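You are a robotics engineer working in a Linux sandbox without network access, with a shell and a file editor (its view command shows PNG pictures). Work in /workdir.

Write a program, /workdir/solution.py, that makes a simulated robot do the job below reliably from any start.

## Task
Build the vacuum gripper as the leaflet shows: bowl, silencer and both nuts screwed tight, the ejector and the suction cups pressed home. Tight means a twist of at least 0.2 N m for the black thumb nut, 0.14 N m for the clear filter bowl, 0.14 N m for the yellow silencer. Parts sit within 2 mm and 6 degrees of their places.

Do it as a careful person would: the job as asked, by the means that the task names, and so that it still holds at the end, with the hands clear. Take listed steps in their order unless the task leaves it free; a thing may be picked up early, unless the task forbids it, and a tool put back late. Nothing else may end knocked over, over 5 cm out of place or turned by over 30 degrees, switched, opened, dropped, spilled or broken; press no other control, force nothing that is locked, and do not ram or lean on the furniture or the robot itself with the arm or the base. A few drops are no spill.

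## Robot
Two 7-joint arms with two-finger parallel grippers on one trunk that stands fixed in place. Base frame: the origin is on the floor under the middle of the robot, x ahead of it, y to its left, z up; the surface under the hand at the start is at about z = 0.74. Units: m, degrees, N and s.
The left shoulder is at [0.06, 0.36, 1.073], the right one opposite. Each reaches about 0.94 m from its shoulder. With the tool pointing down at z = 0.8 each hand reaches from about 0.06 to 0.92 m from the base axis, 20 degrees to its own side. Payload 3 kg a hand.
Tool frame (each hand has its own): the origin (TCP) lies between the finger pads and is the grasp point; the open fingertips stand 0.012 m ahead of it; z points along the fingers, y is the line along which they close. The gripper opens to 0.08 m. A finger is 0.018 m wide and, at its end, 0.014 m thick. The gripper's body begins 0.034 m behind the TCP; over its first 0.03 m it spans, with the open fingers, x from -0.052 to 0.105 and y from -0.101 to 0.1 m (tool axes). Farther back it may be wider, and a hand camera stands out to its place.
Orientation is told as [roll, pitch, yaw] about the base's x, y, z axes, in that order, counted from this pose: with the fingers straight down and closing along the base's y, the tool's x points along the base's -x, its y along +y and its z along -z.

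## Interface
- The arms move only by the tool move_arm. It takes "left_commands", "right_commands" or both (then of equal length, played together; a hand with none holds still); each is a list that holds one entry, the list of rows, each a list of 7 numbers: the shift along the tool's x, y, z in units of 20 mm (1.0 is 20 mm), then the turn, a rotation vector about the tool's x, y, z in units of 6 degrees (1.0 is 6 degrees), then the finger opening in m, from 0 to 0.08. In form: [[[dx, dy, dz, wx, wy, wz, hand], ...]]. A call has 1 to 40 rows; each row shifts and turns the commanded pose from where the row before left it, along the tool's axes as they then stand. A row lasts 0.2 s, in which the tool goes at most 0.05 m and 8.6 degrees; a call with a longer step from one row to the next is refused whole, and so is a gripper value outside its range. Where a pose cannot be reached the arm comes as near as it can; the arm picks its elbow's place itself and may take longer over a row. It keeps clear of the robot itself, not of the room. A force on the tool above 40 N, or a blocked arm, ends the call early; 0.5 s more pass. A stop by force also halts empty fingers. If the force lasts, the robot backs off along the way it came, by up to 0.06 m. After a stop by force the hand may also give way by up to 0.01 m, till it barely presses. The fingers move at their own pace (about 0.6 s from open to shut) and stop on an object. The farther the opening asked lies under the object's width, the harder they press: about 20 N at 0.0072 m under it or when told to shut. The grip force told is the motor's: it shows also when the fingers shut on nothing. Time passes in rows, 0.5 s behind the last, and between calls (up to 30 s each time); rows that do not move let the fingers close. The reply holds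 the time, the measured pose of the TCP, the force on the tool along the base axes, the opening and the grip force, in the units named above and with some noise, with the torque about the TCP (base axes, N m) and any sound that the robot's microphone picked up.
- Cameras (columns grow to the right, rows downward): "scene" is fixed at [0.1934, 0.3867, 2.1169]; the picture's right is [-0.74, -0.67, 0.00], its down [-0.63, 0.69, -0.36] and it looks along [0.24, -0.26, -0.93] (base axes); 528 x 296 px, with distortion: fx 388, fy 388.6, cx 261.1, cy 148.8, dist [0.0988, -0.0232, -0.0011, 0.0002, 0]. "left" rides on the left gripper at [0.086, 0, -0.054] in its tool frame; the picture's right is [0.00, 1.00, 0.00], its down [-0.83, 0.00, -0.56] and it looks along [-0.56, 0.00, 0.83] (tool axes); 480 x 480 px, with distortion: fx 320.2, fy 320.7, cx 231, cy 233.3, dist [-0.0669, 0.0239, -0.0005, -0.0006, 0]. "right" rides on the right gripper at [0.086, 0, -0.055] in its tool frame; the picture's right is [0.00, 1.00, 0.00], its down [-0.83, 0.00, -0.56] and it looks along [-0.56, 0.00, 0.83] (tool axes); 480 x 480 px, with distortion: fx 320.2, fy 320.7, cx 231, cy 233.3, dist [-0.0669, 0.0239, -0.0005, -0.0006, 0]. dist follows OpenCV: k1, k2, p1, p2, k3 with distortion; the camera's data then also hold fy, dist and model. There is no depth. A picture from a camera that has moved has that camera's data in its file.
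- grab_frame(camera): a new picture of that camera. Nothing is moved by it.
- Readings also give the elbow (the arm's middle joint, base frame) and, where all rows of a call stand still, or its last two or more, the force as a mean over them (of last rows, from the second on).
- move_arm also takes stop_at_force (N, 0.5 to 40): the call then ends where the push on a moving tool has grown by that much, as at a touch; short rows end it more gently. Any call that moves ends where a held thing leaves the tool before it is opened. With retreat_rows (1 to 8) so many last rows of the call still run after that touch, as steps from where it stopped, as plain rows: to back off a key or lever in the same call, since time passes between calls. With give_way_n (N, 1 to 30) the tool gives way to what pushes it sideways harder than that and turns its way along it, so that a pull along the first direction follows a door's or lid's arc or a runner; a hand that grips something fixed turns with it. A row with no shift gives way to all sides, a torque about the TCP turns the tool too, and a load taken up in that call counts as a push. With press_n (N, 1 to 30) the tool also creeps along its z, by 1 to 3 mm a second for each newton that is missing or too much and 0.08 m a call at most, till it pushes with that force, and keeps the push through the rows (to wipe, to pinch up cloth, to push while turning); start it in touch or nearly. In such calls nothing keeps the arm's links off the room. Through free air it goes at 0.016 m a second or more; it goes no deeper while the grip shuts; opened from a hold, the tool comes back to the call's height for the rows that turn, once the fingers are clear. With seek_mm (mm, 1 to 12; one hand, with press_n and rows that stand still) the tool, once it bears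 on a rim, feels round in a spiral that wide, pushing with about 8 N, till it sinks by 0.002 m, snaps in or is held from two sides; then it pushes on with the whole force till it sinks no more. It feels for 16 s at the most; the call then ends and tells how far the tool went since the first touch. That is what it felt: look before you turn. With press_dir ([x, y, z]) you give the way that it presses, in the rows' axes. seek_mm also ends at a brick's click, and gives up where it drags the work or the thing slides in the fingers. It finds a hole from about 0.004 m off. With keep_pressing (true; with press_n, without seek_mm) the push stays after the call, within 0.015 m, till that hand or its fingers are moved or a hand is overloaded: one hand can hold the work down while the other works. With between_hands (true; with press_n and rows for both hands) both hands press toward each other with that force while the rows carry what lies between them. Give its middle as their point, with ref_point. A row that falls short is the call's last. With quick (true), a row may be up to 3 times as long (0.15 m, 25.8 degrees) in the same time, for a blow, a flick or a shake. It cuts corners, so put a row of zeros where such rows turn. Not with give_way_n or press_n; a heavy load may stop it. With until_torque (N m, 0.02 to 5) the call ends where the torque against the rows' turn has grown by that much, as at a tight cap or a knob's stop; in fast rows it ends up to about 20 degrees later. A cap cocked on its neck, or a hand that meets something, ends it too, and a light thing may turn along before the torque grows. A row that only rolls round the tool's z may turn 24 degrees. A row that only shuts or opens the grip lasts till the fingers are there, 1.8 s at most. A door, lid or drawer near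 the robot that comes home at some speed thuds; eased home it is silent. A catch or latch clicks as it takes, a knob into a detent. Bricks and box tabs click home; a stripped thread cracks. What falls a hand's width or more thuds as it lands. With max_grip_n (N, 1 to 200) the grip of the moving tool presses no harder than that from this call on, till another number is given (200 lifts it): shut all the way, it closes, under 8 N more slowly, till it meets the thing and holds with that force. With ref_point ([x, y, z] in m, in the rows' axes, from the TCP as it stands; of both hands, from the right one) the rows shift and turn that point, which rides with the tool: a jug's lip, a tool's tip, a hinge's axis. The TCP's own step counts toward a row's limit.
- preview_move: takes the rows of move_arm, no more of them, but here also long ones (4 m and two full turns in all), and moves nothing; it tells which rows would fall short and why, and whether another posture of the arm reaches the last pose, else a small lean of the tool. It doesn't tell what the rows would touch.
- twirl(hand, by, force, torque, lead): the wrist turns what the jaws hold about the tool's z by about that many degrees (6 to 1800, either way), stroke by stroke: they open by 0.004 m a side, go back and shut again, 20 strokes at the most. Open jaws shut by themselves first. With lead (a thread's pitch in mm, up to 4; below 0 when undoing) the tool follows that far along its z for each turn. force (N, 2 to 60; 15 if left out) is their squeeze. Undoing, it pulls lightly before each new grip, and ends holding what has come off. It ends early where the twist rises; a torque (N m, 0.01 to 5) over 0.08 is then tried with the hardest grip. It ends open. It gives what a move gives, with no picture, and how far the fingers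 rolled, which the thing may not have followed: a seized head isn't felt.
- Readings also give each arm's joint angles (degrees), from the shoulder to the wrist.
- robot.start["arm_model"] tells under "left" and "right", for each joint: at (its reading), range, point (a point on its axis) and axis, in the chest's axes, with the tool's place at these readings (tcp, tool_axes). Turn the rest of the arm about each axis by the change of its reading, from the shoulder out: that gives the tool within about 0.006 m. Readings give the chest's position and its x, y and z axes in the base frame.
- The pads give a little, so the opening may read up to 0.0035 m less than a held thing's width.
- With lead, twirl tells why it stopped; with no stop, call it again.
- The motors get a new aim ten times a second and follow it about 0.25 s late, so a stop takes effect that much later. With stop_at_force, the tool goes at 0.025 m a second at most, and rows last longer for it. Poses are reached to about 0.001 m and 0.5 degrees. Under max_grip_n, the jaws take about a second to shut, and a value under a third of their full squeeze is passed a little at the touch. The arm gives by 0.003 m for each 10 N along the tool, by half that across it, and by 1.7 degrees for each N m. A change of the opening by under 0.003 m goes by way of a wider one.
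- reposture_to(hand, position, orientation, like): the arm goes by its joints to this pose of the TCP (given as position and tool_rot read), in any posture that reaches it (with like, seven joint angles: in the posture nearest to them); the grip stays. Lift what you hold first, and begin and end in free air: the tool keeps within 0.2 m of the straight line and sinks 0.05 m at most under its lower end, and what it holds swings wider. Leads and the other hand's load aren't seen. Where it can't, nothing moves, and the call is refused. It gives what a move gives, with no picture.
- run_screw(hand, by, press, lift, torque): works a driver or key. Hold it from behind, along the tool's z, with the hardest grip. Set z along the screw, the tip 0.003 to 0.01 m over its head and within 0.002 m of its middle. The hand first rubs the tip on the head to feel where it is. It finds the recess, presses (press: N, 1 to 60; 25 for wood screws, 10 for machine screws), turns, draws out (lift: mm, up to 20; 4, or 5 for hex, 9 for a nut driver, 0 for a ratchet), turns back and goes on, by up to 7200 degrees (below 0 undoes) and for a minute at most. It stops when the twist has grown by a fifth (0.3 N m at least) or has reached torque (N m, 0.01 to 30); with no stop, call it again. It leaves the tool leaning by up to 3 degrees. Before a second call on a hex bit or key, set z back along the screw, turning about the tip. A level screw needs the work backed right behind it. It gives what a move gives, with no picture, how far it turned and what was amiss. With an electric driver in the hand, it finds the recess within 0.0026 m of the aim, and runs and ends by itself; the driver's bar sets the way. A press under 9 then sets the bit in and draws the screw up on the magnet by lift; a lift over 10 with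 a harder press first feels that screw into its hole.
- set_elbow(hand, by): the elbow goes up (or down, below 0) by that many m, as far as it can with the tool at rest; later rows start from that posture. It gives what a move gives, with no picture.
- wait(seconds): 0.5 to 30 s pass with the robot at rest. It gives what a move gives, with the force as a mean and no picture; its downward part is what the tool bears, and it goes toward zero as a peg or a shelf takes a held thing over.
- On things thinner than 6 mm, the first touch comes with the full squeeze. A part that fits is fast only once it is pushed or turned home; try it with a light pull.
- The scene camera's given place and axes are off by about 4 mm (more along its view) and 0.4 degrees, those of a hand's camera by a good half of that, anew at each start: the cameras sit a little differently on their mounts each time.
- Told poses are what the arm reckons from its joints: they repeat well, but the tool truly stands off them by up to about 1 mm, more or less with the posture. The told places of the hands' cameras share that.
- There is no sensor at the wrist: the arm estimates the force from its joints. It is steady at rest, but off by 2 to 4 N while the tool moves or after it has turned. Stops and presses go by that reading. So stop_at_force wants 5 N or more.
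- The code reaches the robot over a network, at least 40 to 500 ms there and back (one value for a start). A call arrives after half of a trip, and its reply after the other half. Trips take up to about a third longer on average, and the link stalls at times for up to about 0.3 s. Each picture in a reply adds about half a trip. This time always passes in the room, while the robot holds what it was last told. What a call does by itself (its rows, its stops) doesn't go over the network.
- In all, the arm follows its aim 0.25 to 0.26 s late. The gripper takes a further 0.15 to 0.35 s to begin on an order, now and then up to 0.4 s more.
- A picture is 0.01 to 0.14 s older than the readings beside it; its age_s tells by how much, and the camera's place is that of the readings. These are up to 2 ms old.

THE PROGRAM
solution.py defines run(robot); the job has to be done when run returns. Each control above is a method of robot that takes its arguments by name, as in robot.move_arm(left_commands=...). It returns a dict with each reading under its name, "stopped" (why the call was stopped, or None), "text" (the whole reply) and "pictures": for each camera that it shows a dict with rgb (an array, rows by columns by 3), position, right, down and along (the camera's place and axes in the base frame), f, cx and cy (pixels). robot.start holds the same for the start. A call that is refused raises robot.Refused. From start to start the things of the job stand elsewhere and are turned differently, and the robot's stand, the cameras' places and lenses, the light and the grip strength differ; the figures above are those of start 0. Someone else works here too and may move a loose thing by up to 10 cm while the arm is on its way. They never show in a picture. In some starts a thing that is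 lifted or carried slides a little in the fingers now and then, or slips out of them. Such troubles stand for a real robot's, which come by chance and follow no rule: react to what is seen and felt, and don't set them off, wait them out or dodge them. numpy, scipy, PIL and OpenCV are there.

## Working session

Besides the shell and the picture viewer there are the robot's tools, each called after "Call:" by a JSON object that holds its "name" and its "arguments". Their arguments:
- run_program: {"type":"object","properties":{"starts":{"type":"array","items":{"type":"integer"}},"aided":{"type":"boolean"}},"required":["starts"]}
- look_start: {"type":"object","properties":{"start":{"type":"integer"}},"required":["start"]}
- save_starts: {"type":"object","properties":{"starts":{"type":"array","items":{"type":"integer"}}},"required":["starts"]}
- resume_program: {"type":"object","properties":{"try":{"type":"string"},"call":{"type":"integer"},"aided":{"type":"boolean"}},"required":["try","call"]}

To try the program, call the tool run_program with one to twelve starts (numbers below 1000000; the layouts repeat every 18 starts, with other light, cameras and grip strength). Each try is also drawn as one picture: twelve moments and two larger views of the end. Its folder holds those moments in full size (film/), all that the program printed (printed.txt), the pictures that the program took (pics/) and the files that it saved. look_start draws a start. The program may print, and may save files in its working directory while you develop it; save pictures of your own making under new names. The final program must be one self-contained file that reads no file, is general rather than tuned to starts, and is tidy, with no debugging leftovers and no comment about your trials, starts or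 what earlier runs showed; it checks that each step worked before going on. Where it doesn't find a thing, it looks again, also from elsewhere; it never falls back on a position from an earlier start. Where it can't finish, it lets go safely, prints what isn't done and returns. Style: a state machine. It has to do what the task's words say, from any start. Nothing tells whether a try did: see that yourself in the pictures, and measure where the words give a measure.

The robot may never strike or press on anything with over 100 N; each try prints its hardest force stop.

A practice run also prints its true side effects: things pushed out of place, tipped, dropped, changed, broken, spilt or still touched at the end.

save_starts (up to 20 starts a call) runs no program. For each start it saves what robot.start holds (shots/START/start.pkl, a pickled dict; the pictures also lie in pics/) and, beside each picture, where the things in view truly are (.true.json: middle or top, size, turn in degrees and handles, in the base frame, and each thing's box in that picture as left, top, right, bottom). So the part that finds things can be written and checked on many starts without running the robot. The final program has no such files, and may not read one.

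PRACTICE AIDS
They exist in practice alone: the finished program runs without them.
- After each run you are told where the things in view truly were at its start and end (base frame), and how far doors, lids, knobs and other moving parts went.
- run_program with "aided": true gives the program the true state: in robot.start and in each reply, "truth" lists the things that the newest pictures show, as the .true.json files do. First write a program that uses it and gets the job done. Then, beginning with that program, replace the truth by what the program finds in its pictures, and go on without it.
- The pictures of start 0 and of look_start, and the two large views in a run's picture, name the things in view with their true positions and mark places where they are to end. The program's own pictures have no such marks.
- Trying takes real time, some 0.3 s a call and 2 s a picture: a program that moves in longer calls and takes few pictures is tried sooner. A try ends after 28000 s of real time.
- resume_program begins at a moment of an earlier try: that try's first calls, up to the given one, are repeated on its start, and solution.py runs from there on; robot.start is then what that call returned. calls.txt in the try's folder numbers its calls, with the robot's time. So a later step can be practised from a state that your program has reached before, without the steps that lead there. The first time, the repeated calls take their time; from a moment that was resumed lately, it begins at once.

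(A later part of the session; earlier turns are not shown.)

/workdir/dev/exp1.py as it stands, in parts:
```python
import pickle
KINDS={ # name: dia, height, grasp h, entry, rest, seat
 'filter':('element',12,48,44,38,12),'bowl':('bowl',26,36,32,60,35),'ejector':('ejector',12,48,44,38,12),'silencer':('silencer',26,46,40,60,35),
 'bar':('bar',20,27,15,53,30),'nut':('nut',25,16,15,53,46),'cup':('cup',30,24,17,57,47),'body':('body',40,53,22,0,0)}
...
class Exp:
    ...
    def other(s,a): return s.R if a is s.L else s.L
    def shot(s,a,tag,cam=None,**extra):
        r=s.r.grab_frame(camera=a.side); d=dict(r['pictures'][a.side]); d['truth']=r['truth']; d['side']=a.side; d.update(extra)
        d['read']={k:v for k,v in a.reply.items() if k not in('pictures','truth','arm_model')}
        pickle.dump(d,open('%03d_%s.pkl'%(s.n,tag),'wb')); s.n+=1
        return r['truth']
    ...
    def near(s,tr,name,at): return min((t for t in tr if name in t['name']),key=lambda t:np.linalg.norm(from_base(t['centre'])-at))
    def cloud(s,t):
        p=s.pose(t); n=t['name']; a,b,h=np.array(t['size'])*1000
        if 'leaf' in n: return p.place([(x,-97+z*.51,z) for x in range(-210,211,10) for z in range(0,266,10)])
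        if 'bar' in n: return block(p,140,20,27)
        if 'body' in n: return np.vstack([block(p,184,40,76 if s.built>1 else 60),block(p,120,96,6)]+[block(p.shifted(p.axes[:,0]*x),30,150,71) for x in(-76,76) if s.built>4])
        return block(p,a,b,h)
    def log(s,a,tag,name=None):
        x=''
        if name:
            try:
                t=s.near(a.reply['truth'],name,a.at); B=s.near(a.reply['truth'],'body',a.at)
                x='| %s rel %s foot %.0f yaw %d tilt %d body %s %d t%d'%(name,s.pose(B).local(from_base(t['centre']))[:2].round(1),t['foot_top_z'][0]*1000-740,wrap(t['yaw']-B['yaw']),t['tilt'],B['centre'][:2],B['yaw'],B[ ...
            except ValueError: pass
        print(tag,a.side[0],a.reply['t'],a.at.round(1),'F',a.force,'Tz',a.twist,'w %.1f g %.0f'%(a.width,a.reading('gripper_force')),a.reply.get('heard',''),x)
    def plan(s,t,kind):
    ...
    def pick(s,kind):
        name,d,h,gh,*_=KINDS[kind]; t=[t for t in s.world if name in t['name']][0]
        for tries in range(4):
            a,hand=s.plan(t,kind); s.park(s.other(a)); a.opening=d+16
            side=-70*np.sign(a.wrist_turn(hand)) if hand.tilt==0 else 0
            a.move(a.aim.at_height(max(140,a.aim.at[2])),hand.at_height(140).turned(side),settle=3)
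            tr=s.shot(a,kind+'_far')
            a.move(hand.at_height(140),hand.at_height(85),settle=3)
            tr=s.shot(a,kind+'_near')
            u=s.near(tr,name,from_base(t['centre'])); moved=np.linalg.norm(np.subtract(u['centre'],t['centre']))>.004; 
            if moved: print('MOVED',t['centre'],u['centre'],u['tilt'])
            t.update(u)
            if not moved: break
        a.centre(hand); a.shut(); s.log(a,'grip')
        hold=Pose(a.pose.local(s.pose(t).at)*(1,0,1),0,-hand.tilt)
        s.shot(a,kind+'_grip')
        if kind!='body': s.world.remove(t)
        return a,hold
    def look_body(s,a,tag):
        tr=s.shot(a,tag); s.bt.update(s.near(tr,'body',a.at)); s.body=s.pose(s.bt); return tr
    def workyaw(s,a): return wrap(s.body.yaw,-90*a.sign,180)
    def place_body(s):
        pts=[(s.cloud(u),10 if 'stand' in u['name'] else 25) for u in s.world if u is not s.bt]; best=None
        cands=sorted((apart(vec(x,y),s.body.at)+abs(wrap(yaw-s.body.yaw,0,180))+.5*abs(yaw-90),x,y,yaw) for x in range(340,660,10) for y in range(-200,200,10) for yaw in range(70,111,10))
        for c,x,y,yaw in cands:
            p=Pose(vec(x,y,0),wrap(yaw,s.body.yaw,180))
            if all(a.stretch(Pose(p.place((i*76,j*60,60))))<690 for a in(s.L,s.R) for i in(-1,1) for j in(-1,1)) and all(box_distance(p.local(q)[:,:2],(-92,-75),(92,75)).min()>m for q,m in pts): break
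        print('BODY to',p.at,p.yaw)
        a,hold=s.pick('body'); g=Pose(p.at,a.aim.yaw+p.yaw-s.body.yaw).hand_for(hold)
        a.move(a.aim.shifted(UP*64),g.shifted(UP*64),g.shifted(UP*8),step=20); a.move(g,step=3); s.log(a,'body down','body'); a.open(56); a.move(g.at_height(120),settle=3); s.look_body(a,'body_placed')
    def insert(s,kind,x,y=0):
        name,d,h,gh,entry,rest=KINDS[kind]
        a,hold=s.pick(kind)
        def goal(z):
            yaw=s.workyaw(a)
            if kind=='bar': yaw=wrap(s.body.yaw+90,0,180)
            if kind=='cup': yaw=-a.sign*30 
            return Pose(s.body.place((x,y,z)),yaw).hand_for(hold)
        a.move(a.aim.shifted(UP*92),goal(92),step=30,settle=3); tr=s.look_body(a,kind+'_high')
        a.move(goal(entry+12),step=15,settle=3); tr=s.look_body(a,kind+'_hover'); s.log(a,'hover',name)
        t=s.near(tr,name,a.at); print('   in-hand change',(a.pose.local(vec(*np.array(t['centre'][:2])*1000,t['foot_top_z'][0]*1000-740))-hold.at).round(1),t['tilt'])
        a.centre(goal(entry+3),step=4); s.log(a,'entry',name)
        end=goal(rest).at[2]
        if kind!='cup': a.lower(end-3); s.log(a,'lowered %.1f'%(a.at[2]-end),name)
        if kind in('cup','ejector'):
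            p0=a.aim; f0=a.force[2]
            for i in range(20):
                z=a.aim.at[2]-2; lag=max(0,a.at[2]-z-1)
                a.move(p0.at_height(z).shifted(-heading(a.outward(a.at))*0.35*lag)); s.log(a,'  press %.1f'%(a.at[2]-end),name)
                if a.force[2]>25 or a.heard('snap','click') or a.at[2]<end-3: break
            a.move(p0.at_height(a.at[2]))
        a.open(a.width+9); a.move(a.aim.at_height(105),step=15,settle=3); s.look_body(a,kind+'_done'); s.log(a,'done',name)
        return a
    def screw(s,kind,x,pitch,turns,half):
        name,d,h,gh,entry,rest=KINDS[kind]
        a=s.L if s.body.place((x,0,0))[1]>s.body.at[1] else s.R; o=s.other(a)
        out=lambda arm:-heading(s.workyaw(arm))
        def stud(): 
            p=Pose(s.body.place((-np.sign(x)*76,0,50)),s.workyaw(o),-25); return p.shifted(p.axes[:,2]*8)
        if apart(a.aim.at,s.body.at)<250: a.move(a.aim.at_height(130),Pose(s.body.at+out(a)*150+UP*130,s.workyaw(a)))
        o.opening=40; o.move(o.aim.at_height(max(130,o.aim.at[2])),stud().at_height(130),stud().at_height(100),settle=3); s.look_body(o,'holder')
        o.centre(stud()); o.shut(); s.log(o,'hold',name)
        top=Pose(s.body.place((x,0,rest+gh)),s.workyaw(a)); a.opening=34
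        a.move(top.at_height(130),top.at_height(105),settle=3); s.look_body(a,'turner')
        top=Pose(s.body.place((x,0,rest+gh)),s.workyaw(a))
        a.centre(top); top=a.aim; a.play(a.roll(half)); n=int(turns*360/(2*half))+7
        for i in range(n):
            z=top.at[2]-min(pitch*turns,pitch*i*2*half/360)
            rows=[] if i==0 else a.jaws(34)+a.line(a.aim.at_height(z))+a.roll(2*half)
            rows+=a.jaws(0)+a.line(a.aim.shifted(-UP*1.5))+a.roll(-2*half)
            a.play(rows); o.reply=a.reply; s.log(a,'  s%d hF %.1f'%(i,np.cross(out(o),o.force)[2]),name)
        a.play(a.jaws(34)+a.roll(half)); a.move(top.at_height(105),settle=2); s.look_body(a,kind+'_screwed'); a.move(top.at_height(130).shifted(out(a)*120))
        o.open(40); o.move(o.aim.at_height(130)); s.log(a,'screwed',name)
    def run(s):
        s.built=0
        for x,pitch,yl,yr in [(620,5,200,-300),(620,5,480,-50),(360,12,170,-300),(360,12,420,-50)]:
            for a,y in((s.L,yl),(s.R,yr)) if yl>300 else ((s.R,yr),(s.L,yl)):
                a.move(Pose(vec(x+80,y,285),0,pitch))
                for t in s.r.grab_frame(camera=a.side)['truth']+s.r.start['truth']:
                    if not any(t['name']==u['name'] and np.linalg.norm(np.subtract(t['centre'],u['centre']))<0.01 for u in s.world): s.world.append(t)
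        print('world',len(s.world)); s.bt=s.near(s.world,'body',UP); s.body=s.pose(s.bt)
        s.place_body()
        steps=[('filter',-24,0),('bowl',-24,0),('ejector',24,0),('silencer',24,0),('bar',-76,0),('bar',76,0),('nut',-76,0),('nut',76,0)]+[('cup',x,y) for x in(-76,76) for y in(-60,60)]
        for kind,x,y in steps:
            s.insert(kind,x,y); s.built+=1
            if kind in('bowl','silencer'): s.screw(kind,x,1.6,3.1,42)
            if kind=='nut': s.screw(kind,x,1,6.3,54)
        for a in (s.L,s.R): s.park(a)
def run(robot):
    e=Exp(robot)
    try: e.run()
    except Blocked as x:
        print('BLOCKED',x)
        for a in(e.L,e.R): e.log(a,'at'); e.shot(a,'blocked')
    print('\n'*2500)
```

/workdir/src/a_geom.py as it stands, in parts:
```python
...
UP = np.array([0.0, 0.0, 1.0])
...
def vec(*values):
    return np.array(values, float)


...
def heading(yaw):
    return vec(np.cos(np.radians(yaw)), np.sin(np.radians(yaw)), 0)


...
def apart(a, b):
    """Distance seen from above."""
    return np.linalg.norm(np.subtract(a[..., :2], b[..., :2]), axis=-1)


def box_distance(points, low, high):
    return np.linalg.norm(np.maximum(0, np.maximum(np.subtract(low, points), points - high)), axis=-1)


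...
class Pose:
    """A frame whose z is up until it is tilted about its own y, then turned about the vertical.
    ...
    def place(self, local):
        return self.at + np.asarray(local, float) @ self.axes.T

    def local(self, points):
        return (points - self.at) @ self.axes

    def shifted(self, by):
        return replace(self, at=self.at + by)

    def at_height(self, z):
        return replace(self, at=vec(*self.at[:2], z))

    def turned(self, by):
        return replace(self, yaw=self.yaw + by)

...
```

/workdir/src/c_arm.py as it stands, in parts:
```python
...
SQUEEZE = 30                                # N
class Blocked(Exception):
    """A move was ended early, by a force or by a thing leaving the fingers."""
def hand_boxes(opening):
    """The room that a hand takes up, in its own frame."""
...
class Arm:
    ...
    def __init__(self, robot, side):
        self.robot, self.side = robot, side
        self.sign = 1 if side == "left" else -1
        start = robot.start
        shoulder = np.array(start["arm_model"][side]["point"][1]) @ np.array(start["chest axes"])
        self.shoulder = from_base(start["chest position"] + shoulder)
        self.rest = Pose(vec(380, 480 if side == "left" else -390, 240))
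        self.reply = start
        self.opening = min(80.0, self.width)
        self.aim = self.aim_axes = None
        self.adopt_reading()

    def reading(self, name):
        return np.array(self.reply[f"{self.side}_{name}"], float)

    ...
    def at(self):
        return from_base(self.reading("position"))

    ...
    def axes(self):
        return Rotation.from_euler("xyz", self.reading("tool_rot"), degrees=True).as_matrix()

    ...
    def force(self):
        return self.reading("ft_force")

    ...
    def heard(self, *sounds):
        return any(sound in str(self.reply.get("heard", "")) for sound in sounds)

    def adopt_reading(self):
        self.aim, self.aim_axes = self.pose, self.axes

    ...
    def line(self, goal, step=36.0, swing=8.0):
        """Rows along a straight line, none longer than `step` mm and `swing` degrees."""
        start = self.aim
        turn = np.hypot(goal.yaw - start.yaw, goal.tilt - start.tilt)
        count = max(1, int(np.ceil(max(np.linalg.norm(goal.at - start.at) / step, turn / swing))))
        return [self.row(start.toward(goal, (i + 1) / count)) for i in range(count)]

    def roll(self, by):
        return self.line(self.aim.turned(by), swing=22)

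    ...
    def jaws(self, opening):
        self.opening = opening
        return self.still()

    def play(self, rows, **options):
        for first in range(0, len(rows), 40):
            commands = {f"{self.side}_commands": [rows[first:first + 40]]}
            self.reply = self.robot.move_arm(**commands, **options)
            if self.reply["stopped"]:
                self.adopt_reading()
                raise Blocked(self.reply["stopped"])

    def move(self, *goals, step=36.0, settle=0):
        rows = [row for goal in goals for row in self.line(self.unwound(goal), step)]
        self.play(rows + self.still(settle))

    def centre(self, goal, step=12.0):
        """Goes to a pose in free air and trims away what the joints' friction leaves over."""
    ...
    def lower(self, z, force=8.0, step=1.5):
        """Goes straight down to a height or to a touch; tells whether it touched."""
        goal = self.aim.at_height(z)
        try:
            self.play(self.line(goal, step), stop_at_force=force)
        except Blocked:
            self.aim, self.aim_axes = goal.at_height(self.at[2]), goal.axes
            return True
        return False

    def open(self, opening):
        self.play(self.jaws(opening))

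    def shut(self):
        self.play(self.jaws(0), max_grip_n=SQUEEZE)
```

View /workdir/view/a.png

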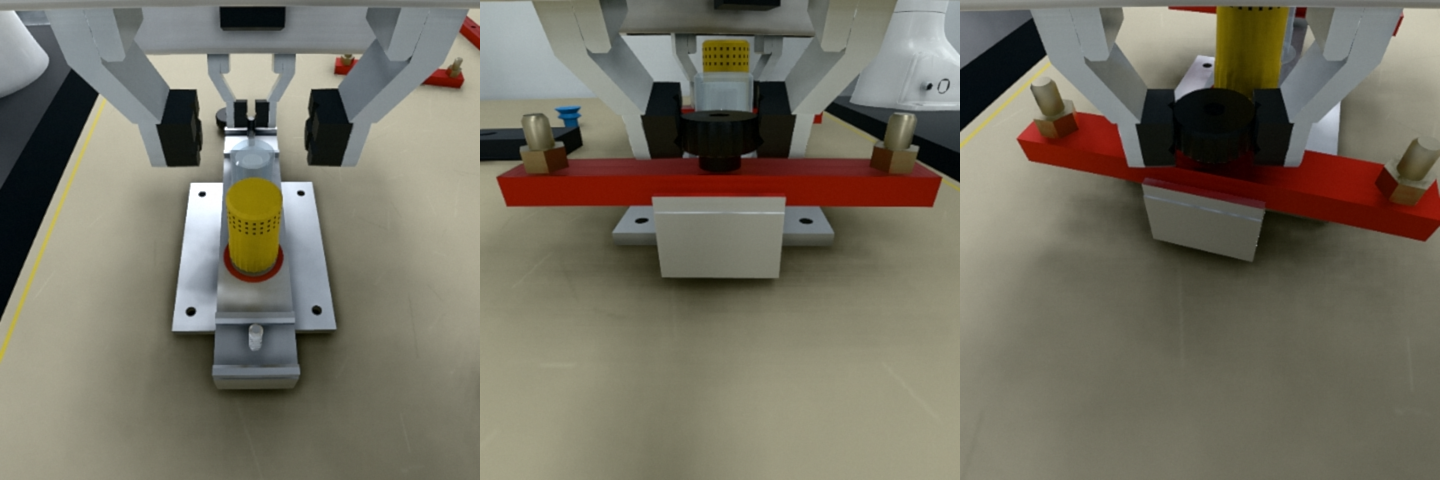

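```bash
cd /workdir && python - <<'E'
s=open('src/c_arm.py').read()
s=s.replace('''self.rest = Pose(vec(380, 480 if side == "left" else -390, 240))''','''self.rest = Pose(vec(340, self.shoulder[1] + 40 * (1 + self.sign), 280))''')
s=s.replace('''            if self.reply["stopped"]:
                self.adopt_reading()
                raise Blocked(self.reply["stopped"])
''','''            short = [str(why) for name, why in self.reply.items() if "out of reach" in name]
            if self.reply["stopped"] or short:
                self.adopt_reading()
                raise Blocked(self.reply["stopped"] or short[0])
''').replace('swing=22','swing=23.9')
s=s.replace('''        try:
            self.play(self.line(goal, step), stop_at_force=force)
        except Blocked:
''','''        try:
            self.play(self.line(goal, step), stop_at_force=force)
        except Blocked as stop:
            if "as was asked" not in str(stop):
                raise
''')
open('src/c_arm.py','w').write(s)
s=open('dev/exp1.py').read()
a=s.index("    def screw("); b=s.index("    def run(s)")
s=s[:a]+'''    def screw(s,kind,x,pitch,turns,half):
        name,d,h,gh,entry,rest=KINDS[kind]
        a=s.L if s.body.place((x,0,0))[1]>s.body.at[1] else s.R; o=s.other(a)
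        out=lambda arm:-heading(s.workyaw(arm))
        pts=np.vstack([s.cloud(u) for u in s.world if u is not s.bt])
        def stud(tilt): 
            p=Pose(s.body.place((-np.sign(x)*76,0,50 if kind=='nut' else 45)),s.workyaw(o),tilt); return p.shifted(p.axes[:,2]*(8 if kind=='nut' else 5))
        for tilt in ((-28,) if kind=='nut' else (-42,-36,-30,-25)):
            if min(box_distance(stud(tilt).local(pts),*b).min() for b in hand_boxes(40))>6: break
        if apart(a.aim.at,s.body.at)<250: a.move(a.aim.at_height(110),Pose(s.body.at+out(a)*130+UP*110,s.workyaw(a)))
        o.opening=40; o.move(o.aim.at_height(max(110,o.aim.at[2])),Pose(stud(0).at_height(110).at,s.workyaw(o)),settle=2); s.look_body(o,'holder')
        o.move(stud(tilt).at_height(90)); o.centre(stud(tilt)); o.shut(); s.log(o,'hold %d %s'%(tilt,o.reading('joint angles')),name)
        top=Pose(s.body.place((x,0,rest+gh)),s.workyaw(a)); a.opening=34
        a.move(top.at_height(110),settle=2); s.look_body(a,'turner')
        top=Pose(s.body.place((x,0,rest+gh+1.5*(kind=='nut'))),s.workyaw(a))
        a.centre(top); top=a.aim.at_height(top.at[2]); print('   allow',a.reply[a.side+" joints allow a turn about the tool's z of"])
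        a.play(a.roll(half),max_grip_n=200); free=int(turns*360/(2*half))-1; rows=[]; w=24 if kind=='nut' else 25.5
        for i in range(free+6):
            z=top.at[2]-min(pitch*turns,pitch*i*2*half/360)
            if i: rows+=a.jaws(w+7)+a.line(a.aim.at_height(z).turned(2*half),swing=23.9)
            rows+=a.jaws(w-5 if i<free else 0)+a.line(a.aim.shifted(-UP*(1.5 if i<3 else .3)).turned(-2*half),swing=23.9)
            if i>=free-1 or i%3==2:
                a.play(rows,**({'max_grip_n':SQUEEZE} if i>=free else {})); rows=[]; o.reply=a.reply; s.log(a,'  s%d hF %.1f'%(i,np.cross(out(o),o.force)[2]),name)
        a.play(a.jaws(34)+a.roll(half)); a.move(top.at_height(105),settle=2); s.look_body(a,kind+'_screwed'); s.log(a,'screwed',name); a.move(top.at_height(110).shifted(out(a)*100))
        o.open(40); o.move(o.aim.at_height(90),Pose(o.aim.at_height(110).at,o.aim.yaw))
'''+s[b:]
s=s.replace("if a.force[2]>25 or a.heard('snap','click') or a.at[2]<end-3: break","if a.force[2]>25 or snapped or a.at[2]<end-3: break\n                snapped=a.heard('snap','click')").replace("p0=a.aim; f0=a.force[2]","p0=a.aim; snapped=False")
s=s.replace("for x in range(340,660,10) for y in range(-200,200,10)","for x in range(int(s.near(s.world,'stand',UP)['centre'][0]*1000)-225,660,10) for y in range(-60,200,10)")
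s=s.replace('''            s.insert(kind,x,y); s.built+=1
            if kind in('bowl','silencer'): s.screw(kind,x,1.6,3.1,42)
            if kind=='nut': s.screw(kind,x,1,6.3,54)
''','''            for k in range(3):
                try: s.insert(kind,x,y); break
                except Blocked as e:
                    a=s.arm; print('TROUBLE',kind,e); s.log(a,'at',KINDS[kind][0]); a.move(a.aim.at_height(160),settle=8); tr=s.shot(a,'lost'); t=s.near(tr,KINDS[kind][0],a.at); print(t)
                    if t['tilt']>5: raise
                    s.world.insert(0,t)
            s.built+=1
            if not SCREW: continue
            if kind in('bowl','silencer'): s.screw(kind,x,1.6,3.0,47)
            if kind=='nut': s.screw(kind,x,1,6.1,59)
''').replace("a,hand=s.plan(t,kind); s.park","a,hand=s.plan(t,kind); s.arm=a; s.park").replace("import pickle\n","import pickle\nSCREW=True\n")
open('dev/exp1.py','w').write(s)
E
cat src/a_geom.py src/c_arm.py dev/exp1.py > solution.py
```

```text
(no output)
```

Call:
{"name": "run_program", "arguments": {"starts": [37,41,48,50], "aided": true}}

```text
start 37: the program ran to its end; ended at 307 s after 178 calls; force stops 0; side effects: grip body is still touched; picture: runs/018_start37/film.png
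truly, at the start (base frame, m): silver gripper body middle [0.635, 0.129, 0.766], turned 3.0 degrees; red cross bar middle [0.756, 0.227, 0.753], turned -93.0 degrees; red cross bar middle [0.513, 0.394, 0.753], turned 74.0 degrees; white filter element middle [0.786, 0.084, 0.764], turned 85.0 degrees; black thumb nut middle [0.775, 0.286, 0.748], turned 32.0 degrees; black thumb nut middle [0.733, 0.4, 0.748], turned -91.0 degrees; blue suction cup middle [0.489, 0.114, 0.752], turned 147.0 degrees; blue suction cup middle [0.784, 0.013, 0.752], turned 123.0 degrees; blue suction cup middle [0.494, 0.018, 0.752], turned 107.0 degrees; blue suction cup middle [0.581, -0.164, 0.752], turned -161.0 degrees; red ejector cartridge middle [0.648, 0.011, 0.764], turned 79.0 degrees; clear filter bowl middle [0.411, -0.013, 0.758], turned 45.0 degrees; yellow silencer middle [0.496, -0.178, 0.763], turned -173.0 degrees; black cartridge stand middle [0.605, -0.06, 0.749], turned -90.0 degrees
truly, at the end (base frame, m): silver gripper body middle [0.389, 0.192, 0.766], turned 69.0 degrees; red cross bar middle [0.756, 0.227, 0.753], turned -93.0 degrees; red cross bar middle [0.513, 0.394, 0.753], turned 74.0 degrees; white filter element middle [0.38, 0.169, 0.776], turned 24.0 degrees; black thumb nut middle [0.775, 0.286, 0.748], turned 32.0 degrees; black thumb nut middle [0.733, 0.4, 0.748], turned -91.0 degrees; blue suction cup middle [0.489, 0.114, 0.752], turned 147.0 degrees; blue suction cup middle [0.784, 0.013, 0.752], turned 123.0 degrees; blue suction cup middle [0.494, 0.018, 0.752], turned 107.0 degrees; blue suction cup middle [0.581, -0.164, 0.752], turned -161.0 degrees; clear filter bowl middle [0.38, 0.169, 0.788], turned 57.0 degrees; yellow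 silencer middle [0.397, 0.214, 0.798], turned -147.0 degrees; black cartridge stand middle [0.605, -0.06, 0.749], turned -90.0 degrees

start 41: the program ran to its end; ended at 682 s after 329 calls; force stops 1, the hardest at 40 N; side effects: grip nut is still touched; grip bar is still touched; grip nut is still touched; picture: runs/018_start41/film.png
truly, at the start (base frame, m): silver gripper body middle [0.825, 0.224, 0.766], turned -136.0 degrees; red cross bar middle [0.613, 0.341, 0.753], turned -52.0 degrees; red cross bar middle [0.673, 0.162, 0.753], turned -9.0 degrees; white filter element middle [0.653, -0.169, 0.764], turned -18.0 degrees; black thumb nut middle [0.78, 0.455, 0.748], turned -117.0 degrees; black thumb nut middle [0.732, 0.406, 0.748], turned -99.0 degrees; blue suction cup middle [0.616, -0.054, 0.752], turned -147.0 degrees; blue suction cup middle [0.74, -0.185, 0.752], turned 107.0 degrees; blue suction cup middle [0.575, -0.134, 0.752], turned 10.0 degrees; blue suction cup middle [0.783, -0.258, 0.752], turned -154.0 degrees; red ejector cartridge middle [0.893, -0.266, 0.764], turned -91.0 degrees; clear filter bowl middle [0.731, -0.026, 0.758], turned -92.0 degrees; yellow silencer middle [0.819, -0.005, 0.763], turned 27.0 degrees; black cartridge stand middle [0.705, -0.11, 0.749], turned -90.0 degrees
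truly, at the end (base frame, m): silver gripper body middle [0.551, 0.102, 0.766], turned -105.0 degrees; red cross bar middle [0.571, 0.176, 0.783], turned -105.0 degrees; red cross bar middle [0.532, 0.029, 0.783], turned 74.0 degrees; white filter element middle [0.557, 0.126, 0.776], turned 10.0 degrees; black thumb nut middle [0.571, 0.176, 0.788], turned 66.0 degrees; black thumb nut middle [0.531, 0.029, 0.788], turned 108.0 degrees; blue suction cup middle [0.616, -0.054, 0.752], turned -147.0 degrees; blue suction cup middle [0.74, -0.185, 0.752], turned 107.0 degrees; blue suction cup middle [0.575, -0.134, 0.752], turned 10.0 degrees; blue suction cup middle [0.783, -0.258, 0.752], turned -154.0 degrees; clear filter bowl middle [0.557, 0.126, 0.788], turned -62.0 degrees; yellow silencer middle [0.545, 0.079, 0.793], turned 23.0 degrees; black cartridge stand middle [0.705, -0.11, 0.749], turned -90.0 degrees

start 48: the program ran to its end; ended at 471 s after 270 calls; force stops 1, the hardest at 40 N; side effects: grip bar is still touched; picture: runs/018_start48/film.png
truly, at the start (base frame, m): silver gripper body middle [0.619, 0.036, 0.766], turned -84.0 degrees; red cross bar middle [0.638, 0.18, 0.753], turned 101.0 degrees; red cross bar middle [0.445, 0.303, 0.753], turned 67.0 degrees; white filter element middle [0.713, -0.213, 0.764], turned 15.0 degrees; black thumb nut middle [0.709, 0.366, 0.748], turned 6.0 degrees; black thumb nut middle [0.51, 0.07, 0.748], turned -10.0 degrees; blue suction cup middle [0.429, 0.136, 0.752], turned -66.0 degrees; blue suction cup middle [0.466, 0.008, 0.752], turned 42.0 degrees; blue suction cup middle [0.545, -0.177, 0.752], turned -85.0 degrees; blue suction cup middle [0.464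, -0.081, 0.752], turned 10.0 degrees; red ejector cartridge middle [0.703, 0.02, 0.764], turned 105.0 degrees; clear filter bowl middle [0.644, -0.327, 0.758], turned 36.0 degrees; yellow silencer middle [0.503, -0.304, 0.763], turned 146.0 degrees; black cartridge stand middle [0.555, -0.11, 0.749], turned -90.0 degrees; leaflet middle [0.884, 0.023, 0.873], turned -82.0 degrees
truly, at the end (base frame, m): silver gripper body middle [0.342, 0.0, 0.766], turned -91.0 degrees; red cross bar middle [0.344, 0.076, 0.783], turned 89.0 degrees; red cross bar middle [0.342, -0.094, 0.787], turned 89.0 degrees; white filter element middle [0.343, 0.024, 0.776], turned 70.0 degrees; black thumb nut middle [0.343, 0.076, 0.794], turned -71.0 degrees; black thumb nut middle [0.51, 0.07, 0.748], turned -10.0 degrees; blue suction cup middle [0.429, 0.136, 0.752], turned -66.0 degrees; blue suction cup middle [0.466, 0.008, 0.752], turned 42.0 degrees; blue suction cup middle [0.545, -0.177, 0.752], turned -85.0 degrees; clear filter bowl middle [0.343, 0.024, 0.788], turned 95.0 degrees; yellow silencer middle [0.342, -0.024, 0.793], turned -154.0 degrees; black cartridge stand middle [0.555, -0.11, 0.749], turned -90.0 degrees

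start 50: the program ran to its end; ended at 687 s after 306 calls; force stops 1, the hardest at 40 N; side effects: grip nut is still touched; grip bar is still touched; grip nut is still touched; picture: runs/018_start50/film.png
truly, at the start (base frame, m): silver gripper body middle [0.623, 0.136, 0.766], turned -80.0 degrees; red cross bar middle [0.543, 0.298, 0.753], turned -85.0 degrees; red cross bar middle [0.395, 0.18, 0.753], turned 99.0 degrees; white filter element middle [0.746, 0.143, 0.764], turned -66.0 degrees; black thumb nut middle [0.706, 0.306, 0.748], turned 154.0 degrees; black thumb nut middle [0.663, 0.378, 0.748], turned 115.0 degrees; blue suction cup middle [0.462, -0.182, 0.752], turned -31.0 degrees; blue suction cup middle [0.428, 0.12, 0.752], turned 43.0 degrees; blue suction cup middle [0.564, -0.176, 0.752], turned -14.0 degrees; blue suction cup middle [0.819, -0.091, 0.752], turned -160.0 degrees; red ejector cartridge middle [0.525, 0.104, 0.764], turned -53.0 degrees; clear filter bowl middle [0.759, -0.031, 0.758], turned 125.0 degrees; yellow silencer middle [0.737, 0.226, 0.763], turned -99.0 degrees; black cartridge stand middle [0.555, -0.06, 0.749], turned -90.0 degrees; leaflet middle [0.898, 0.173, 0.873], turned -90.0 degrees
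truly, at the end (base frame, m): silver gripper body middle [0.422, -0.017, 0.766], turned -93.0 degrees; red cross bar middle [0.426, 0.059, 0.783], turned -93.0 degrees; red cross bar middle [0.419, -0.093, 0.783], turned 87.0 degrees; white filter element middle [0.424, 0.007, 0.776], turned -127.0 degrees; black thumb nut middle [0.426, 0.059, 0.788], turned 45.0 degrees; black thumb nut middle [0.418, -0.093, 0.788], turned -6.0 degrees; blue suction cup middle [0.462, -0.182, 0.752], turned -31.0 degrees; blue suction cup middle [0.428, 0.12, 0.752], turned 43.0 degrees; blue suction cup middle [0.564, -0.176, 0.752], turned -14.0 degrees; blue suction cup middle [0.819, -0.091, 0.752], turned -160.0 degrees; clear filter bowl middle [0.423, 0.007, 0.788], turned 167.0 degrees; yellow silencer middle [0.421, -0.041, 0.793], turned -160.0 degrees; black cartridge stand middle [0.555, -0.06, 0.749], turned -90.0 degrees
```

```bash
cd /workdir && for d in runs/018_*; do echo == $d; grep -E 'BODY|TROUB|BLOCK|MOVED|^hold|allow|screwed|Error|^at' $d/printed.txt | sed 's/  */ /g; s/ tilt 0//; s/ t0//;s/F \[[^]]*\]//' | cut -c1-190; done
```

```text
== runs/018_start37
BODY to [390. 190. 0.] 70.0
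hold -42 [ 6.6 18.1 -4.2 146.7 59.5 49.3 -161.2] l 126.4 [417.2 264.8 49.3]  Tz -0.16 w 5.4 g 28 | bowl rel [-23.4 -0. ] foot 35 yaw -13 body [0.39, 0.19] 70
 allow [160.0, -230.0]
screwed r 192.3 [381.4 168.7 104.6]  Tz -0.08 w 33.6 g 0 | bowl rel [-23.8 0.5] foot 30 yaw -13 body [0.389, 0.191] 69
MOVED [0.496, -0.178, 0.763] [0.513, -0.108, 0.763] 0
hold -42 [ 101.4 39.1 -39.4 126.3 141.2 28.9 -129. ] r 296.6 [361.1 118.1 47.8]  Tz 0.24 w 5.4 g 28 | silencer rel [23.4 0.4] foot 35 yaw 144 body [0.389, 0.192] 69
 allow [130.0, -10.0]
BLOCKED stopped in row 2 (left hand): the arm was blocked (arm near the other arm); the commanded pose is now the measured one
at l 307.0 [397.9 213.7 76.3]  Tz -0.02 w 34.2 g 0 
at r 296.6 [361.1 118.1 47.8]  Tz 0.24 w 5.4 g 28 
== runs/018_start41
BODY to [550. 100. 0.] -100.0
hold -42 [-15.5 55.1 53.8 125.3 31.7 -7.8 -97.5] r 116.0 [535.9 21.5 48.8]  Tz -0.35 w 5.3 g 37 | bowl rel [-23.3 -0.1] foot 35 yaw 43 body [0.55, 0.1] -100
 allow [170.0, 0.0]
screwed l 186.1 [554. 123.8 104.8]  Tz -0.68 w 33.6 g 0 | bowl rel [-23.3 -0.5] foot 30 yaw 43 body [0.551, 0.099] -101
hold -30 [ -5.7 31.2 20.8 126.2 40.6 30. -125.4] l 275.9 [566.3 176.5 47.8]  Tz -0.68 w 5.3 g 37 | silencer rel [24.5 -0.3] foot 35 yaw 128 body [0.551, 0.099] -101
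 allow [180.0, -200.0]
screwed r 339.3 [545.9 75.4 104.5]  Tz -0.02 w 34.5 g 0 | silencer rel [23.5 -0.1] foot 30 yaw 128 body [0.55, 0.099] -102
hold -28 [ 4.8 39.1 33.4 125.2 20.3 1.9 -70. ] r 454.0 [534. 20.4 56.5]  Tz -0.04 w 5.3 g 37 | nut rel [-76.5 -0.9] foot 46 yaw -102 body [0.551, 0.099] -102
 allow [170.0, -240.0]
screwed l 551.0 [566.5 173.4 100.7]  Tz -0.07 w 33.8 g 0 | nut rel [-76.7 0.1] foot 40 yaw 171 body [0.551, 0.099] -102
hold -28 [ -3.6 29.4 18.9 126.3 37.8 31. -122.5] l 599.0 [568.3 177.3 58.1]  Tz 0.15 w 23.7 g 27 | nut rel [-75.9 -0.1] foot 40 yaw 172 body [0.551, 0.099] -103
 allow [190.0, -200.0]
BLOCKED stopped in row 12 (right hand): the force on the tool passed its limit at 40 N (the readings are from after the stop); the commanded pose is now the measured one
at l 676.9 [569.5 177.4 58.3]  Tz 0.23 w 23.7 g 26 
at r 681.4 [529.6 27.6 53.6]  Tz -0.14 w 23.9 g 28 
== runs/018_start48
BODY to [340. 0. 0.] -90.0
hold -42 [ 33.4 15.7 5.3 151.7 115.5 34. -163.7] r 127.1 [341.3 -78.4 48.3]  Tz -0.12 w 5.3 g 29 | bowl rel [-24. 0.] foot 35 yaw -173 body [0.341, 0.001] -90
 allow [210.0, -200.0]
screwed l 196.0 [340.6 25.2 103.9]  Tz -0.11 w 34.3 g 0 | bowl rel [-24. -0.4] foot 30 yaw -174 body [0.342, 0.0] -91
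hold -42 [ 10.2 17.7 27.2 150.9 114.4 28.5 -167.1] l 296.7 [342.6 79. 49.3]  Tz 0.13 w 5.3 g 29 | silencer rel [24. -0.] foot 35 yaw -64 body [0.343, 0.0] -90
 allow [200.0, -210.0]
screwed r 363.3 [342.7 -24. 104.7]  Tz -0.02 w 34.7 g 0 | silencer rel [24. 0.4] foot 30 yaw -63 body [0.342, 0.0] -91
BLOCKED stopped in row 4 (right hand): the force on the tool passed its limit at 40 N (the readings are from after the stop); the commanded pose is now the measured one
at l 463.6 [343.8 129.9 109.4]  Tz -0.04 w 32.9 g 0 
at r 470.4 [340. -79.5 69. ]  Tz -0.08 w 40.6 g 0 
== runs/018_start50
BODY to [420. -20. 0.] -90.0
hold -42 [ 2.7 22.1 26.3 143.5 97.1 27.7 -157.3] r 129.6 [419.7 -99.5 49.7]  Tz 0.06 w 5.3 g 27 | bowl rel [-24. 0.] foot 35 yaw -101 body [0.42, -0.02] -90
 allow [210.0, -210.0]
screwed l 195.8 [419.8 3.1 104.6]  Tz -0.16 w 34.3 g 0 | bowl rel [-24. -0.8] foot 30 yaw -100 body [0.422, -0.02] -92
hold -30 [-22.1 37.9 52.4 148.5 13.9 -4.5 -85.3] l 272.3 [424.7 59.6 49.3]  Tz 0.04 w 5.3 g 27 | silencer rel [24. -0.2] foot 35 yaw -67 body [0.422, -0.019] -92
 allow [180.0, -200.0]
screwed r 340.5 [421. -43.2 104.6]  Tz -0.04 w 33.6 g 0 | silencer rel [24. -0.2] foot 30 yaw -67 body [0.422, -0.018] -92
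hold -28 [ -19.8 30.7 55.6 146.7 67.4 -1.2 -127. ] r 452.2 [419.1 -98.2 55.8]  Tz 0.08 w 5.3 g 27 | nut rel [-76.1 0.3] foot 46 yaw -176 body [0.422, -0.018] -92
 allow [200.0, -200.0]
screwed l 553.5 [423.8 58.1 101.4]  Tz 0.05 w 33.9 g 0 | nut rel [-75. -0.6] foot 40 yaw 140 body [0.422, -0.018] -92
hold -28 [-21.8 35.3 51.5 149.2 7.2 -3.3 -77.4] l 599.7 [424.5 60.6 57. ]  Tz -0.27 w 23.8 g 27 | nut rel [-76. -0.7] foot 40 yaw 140 body [0.422, -0.019] -92
 allow [220.0, -200.0]
BLOCKED stopped in row 12 (right hand): the force on the tool passed its limit at 40 N (the readings are from after the stop); the commanded pose is now the measured one
at l 682.6 [425.7 60.9 56.9]  Tz -0.18 w 23.8 g 27 
at r 686.6 [418.1 -94.2 52.3]  Tz -0.01 w 23.8 g 27 
```

```bash
cd /workdir && ls && cat src/a_geom.py src/c_arm.py
```

```text
dev
pics
runs
shots
solution.py
src
start0
view
"""Builds the vacuum gripper of the leaflet with two arms.

Lengths are in mm and angles in degrees. Places are in the base frame, but with z = 0 on the table.
"""
from dataclasses import dataclass, field, replace
from itertools import product

import cv2
import numpy as np
from scipy.spatial.transform import Rotation

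TABLE_HEIGHT = 740.0
UP = np.array([0.0, 0.0, 1.0])


# ---------------------------------------------------------------- geometry

def vec(*values):
    return np.array(values, float)


def from_base(position):
    return 1000 * np.asarray(position, float) - TABLE_HEIGHT * UP


def heading(yaw):
    return vec(np.cos(np.radians(yaw)), np.sin(np.radians(yaw)), 0)


def bearing(direction):
    return np.degrees(np.arctan2(direction[1], direction[0]))


def wrap(angle, middle=0.0, period=360.0):
    return (angle - middle + period / 2) % period - period / 2 + middle


def apart(a, b):
    """Distance seen from above."""
    return np.linalg.norm(np.subtract(a[..., :2], b[..., :2]), axis=-1)


def box_distance(points, low, high):
    return np.linalg.norm(np.maximum(0, np.maximum(np.subtract(low, points), points - high)), axis=-1)


@dataclass(frozen=True, eq=False)
class Pose:
    """A frame whose z is up until it is tilted about its own y, then turned about the vertical.

    A hand's frame sits at the TCP: x away from the camera, y along the jaws, z toward the wrist.
    A thing's frame sits in the middle of its foot, with x along its length.
    """
    at: np.ndarray
    yaw: float = 0.0
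    tilt: float = 0.0

    @property
    def axes(self):
        (c, s, _), (ct, st, _) = heading(self.yaw), heading(self.tilt)
        return np.array([[c * ct, -s, c * st], [s * ct, c, s * st], [-st, 0, ct]])

    def place(self, local):
        return self.at + np.asarray(local, float) @ self.axes.T

    def local(self, points):
        return (points - self.at) @ self.axes

    def shifted(self, by):
        return replace(self, at=self.at + by)

    def at_height(self, z):
        return replace(self, at=vec(*self.at[:2], z))

    def turned(self, by):
        return replace(self, yaw=self.yaw + by)

    def toward(self, other, share):
        return Pose(self.at + share * (other.at - self.at), self.yaw + share * (other.yaw - self.yaw),
                    self.tilt + share * (other.tilt - self.tilt))

    def carrying(self, hold):
        """Pose of a thing that sits at `hold` in this hand."""
        return Pose(self.place(hold.at), self.yaw, self.tilt + hold.tilt)

    def hand_for(self, hold):
        """Pose of the hand that has this thing at `hold`."""
        hand = Pose(self.at, self.yaw, self.tilt - hold.tilt)
        return hand.shifted(-hand.axes @ hold.at)


# ---------------------------------------------------------------- arms

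TOOL_AXES = np.diag([-1.0, 1.0, -1.0])      # the robot's tool axes in a hand's frame
TIP = 12.0                                  # the fingertips stand this far under the TCP
PAD = 4.0                                   # the middle of the pads does
HAND_BOXES = (((-19, -102, 33), (19, 102, 147)),    # palm
              ((27, -17, 43), (52, 17, 82)),        # box on its back
              ((-106, -17, 46), (-28, 17, 98)),     # camera
              ((-44, -44, 92), (44, 44, 295)))      # wrist
ARM_SPAN = 700.0                            # shoulder to wrist, with the elbow still a little bent
SQUEEZE = 30                                # N


class Blocked(Exception):
    """A move was ended early, by a force or by a thing leaving the fingers."""


def hand_boxes(opening):
    """The room that a hand takes up, in its own frame."""
    half, boxes = opening / 2, list(HAND_BOXES)
    for inner, outer, low, high in ((0, 15, -TIP, 6), (4, 21, 6, 16), (10, 27, 16, 33)):
        boxes.append(((-10, half + inner, low), (10, half + outer, high)))
        boxes.append(((-10, -half - outer, low), (10, -half - inner, high)))
    return boxes


class Arm:
    """One arm: keeps its commanded pose and turns paths into rows."""

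    def __init__(self, robot, side):
        self.robot, self.side = robot, side
        self.sign = 1 if side == "left" else -1
        start = robot.start
        shoulder = np.array(start["arm_model"][side]["point"][1]) @ np.array(start["chest axes"])
        self.shoulder = from_base(start["chest position"] + shoulder)
        self.rest = Pose(vec(340, self.shoulder[1] + 40 * (1 + self.sign), 280))
        self.reply = start
        self.opening = min(80.0, self.width)
        self.aim = self.aim_axes = None
        self.adopt_reading()

    def reading(self, name):
        return np.array(self.reply[f"{self.side}_{name}"], float)

    @property
    def at(self):
        return from_base(self.reading("position"))

    @property
    def axes(self):
        return Rotation.from_euler("xyz", self.reading("tool_rot"), degrees=True).as_matrix()

    @property
    def pose(self):
        _, tilt, yaw = self.reading("tool_rot")
        return self.unwound(Pose(self.at, yaw, tilt))

    @property
    def width(self):
        return 1000 * float(self.reading("gripper_width"))

    @property
    def force(self):
        return self.reading("ft_force")

    @property
    def twist(self):
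        return self.reading("torque")[2]

    def heard(self, *sounds):
        return any(sound in str(self.reply.get("heard", "")) for sound in sounds)

    def adopt_reading(self):
        self.aim, self.aim_axes = self.pose, self.axes

    def outward(self, at):
        """Yaw of the line from the shoulder to a place."""
        return bearing(at - self.shoulder)

    def wrist_turn(self, pose):
        """How far the last joint stands from the middle of its range."""
        return wrap(pose.yaw - self.outward(pose.at) + 45 * self.sign)

    def unwound(self, pose):
        """The same pose, its yaw counted the way round that the wrist can go."""
        return replace(pose, yaw=wrap(pose.yaw, self.outward(pose.at) - 45 * self.sign))

    def stretch(self, pose):
        """Distance from the shoulder to the wrist joint."""
        x, y, z = pose.local(self.shoulder)
        return np.hypot(np.hypot(x, y) - 88, z - 207)

    def reaches(self, pose, spare=0.0):
        return 250 <= self.stretch(pose) <= ARM_SPAN - spare and abs(self.wrist_turn(pose)) <= 145

    def row(self, pose):
        """The row that takes the commanded pose to `pose`."""
        before, after = self.aim_axes @ TOOL_AXES, pose.axes @ TOOL_AXES
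        shift = (pose.at - self.aim.at) @ before / 20
        spin = Rotation.from_matrix(before.T @ after).as_rotvec(degrees=True) / 6
        self.aim, self.aim_axes = pose, pose.axes
        return [round(float(value), 6) for value in (*shift, *spin, self.opening / 1000)]

    def line(self, goal, step=36.0, swing=8.0):
        """Rows along a straight line, none longer than `step` mm and `swing` degrees."""
        start = self.aim
        turn = np.hypot(goal.yaw - start.yaw, goal.tilt - start.tilt)
        count = max(1, int(np.ceil(max(np.linalg.norm(goal.at - start.at) / step, turn / swing))))
        return [self.row(start.toward(goal, (i + 1) / count)) for i in range(count)]

    def roll(self, by):
        return self.line(self.aim.turned(by), swing=23.9)

    def still(self, count=1):
        return [self.row(self.aim) for _ in range(count)]

    def jaws(self, opening):
        self.opening = opening
        return self.still()

    def play(self, rows, **options):
        for first in range(0, len(rows), 40):
            commands = {f"{self.side}_commands": [rows[first:first + 40]]}
            self.reply = self.robot.move_arm(**commands, **options)
            short = [str(why) for name, why in self.reply.items() if "out of reach" in name]
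            if self.reply["stopped"] or short:
                self.adopt_reading()
                raise Blocked(self.reply["stopped"] or short[0])

    def move(self, *goals, step=36.0, settle=0):
        rows = [row for goal in goals for row in self.line(self.unwound(goal), step)]
        self.play(rows + self.still(settle))

    def centre(self, goal, step=12.0):
        """Goes to a pose in free air and trims away what the joints' friction leaves over."""
        self.move(goal, step=step, settle=1)
        for _ in range(4):
            miss = (goal.at - self.at) * (1, 1, 0)
            if np.linalg.norm(miss) < 0.35:
                break
            self.move(self.aim.shifted(0.8 * miss), settle=1)
        self.aim = replace(self.aim, at=self.at)

    def lower(self, z, force=8.0, step=1.5):
        """Goes straight down to a height or to a touch; tells whether it touched."""
        goal = self.aim.at_height(z)
        try:
            self.play(self.line(goal, step), stop_at_force=force)
        except Blocked as stop:
            if "as was asked" not in str(stop):
                raise
            self.aim, self.aim_axes = goal.at_height(self.at[2]), goal.axes
            return True
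        return False

    def open(self, opening):
        self.play(self.jaws(opening))

    def shut(self):
        self.play(self.jaws(0), max_grip_n=SQUEEZE)
```

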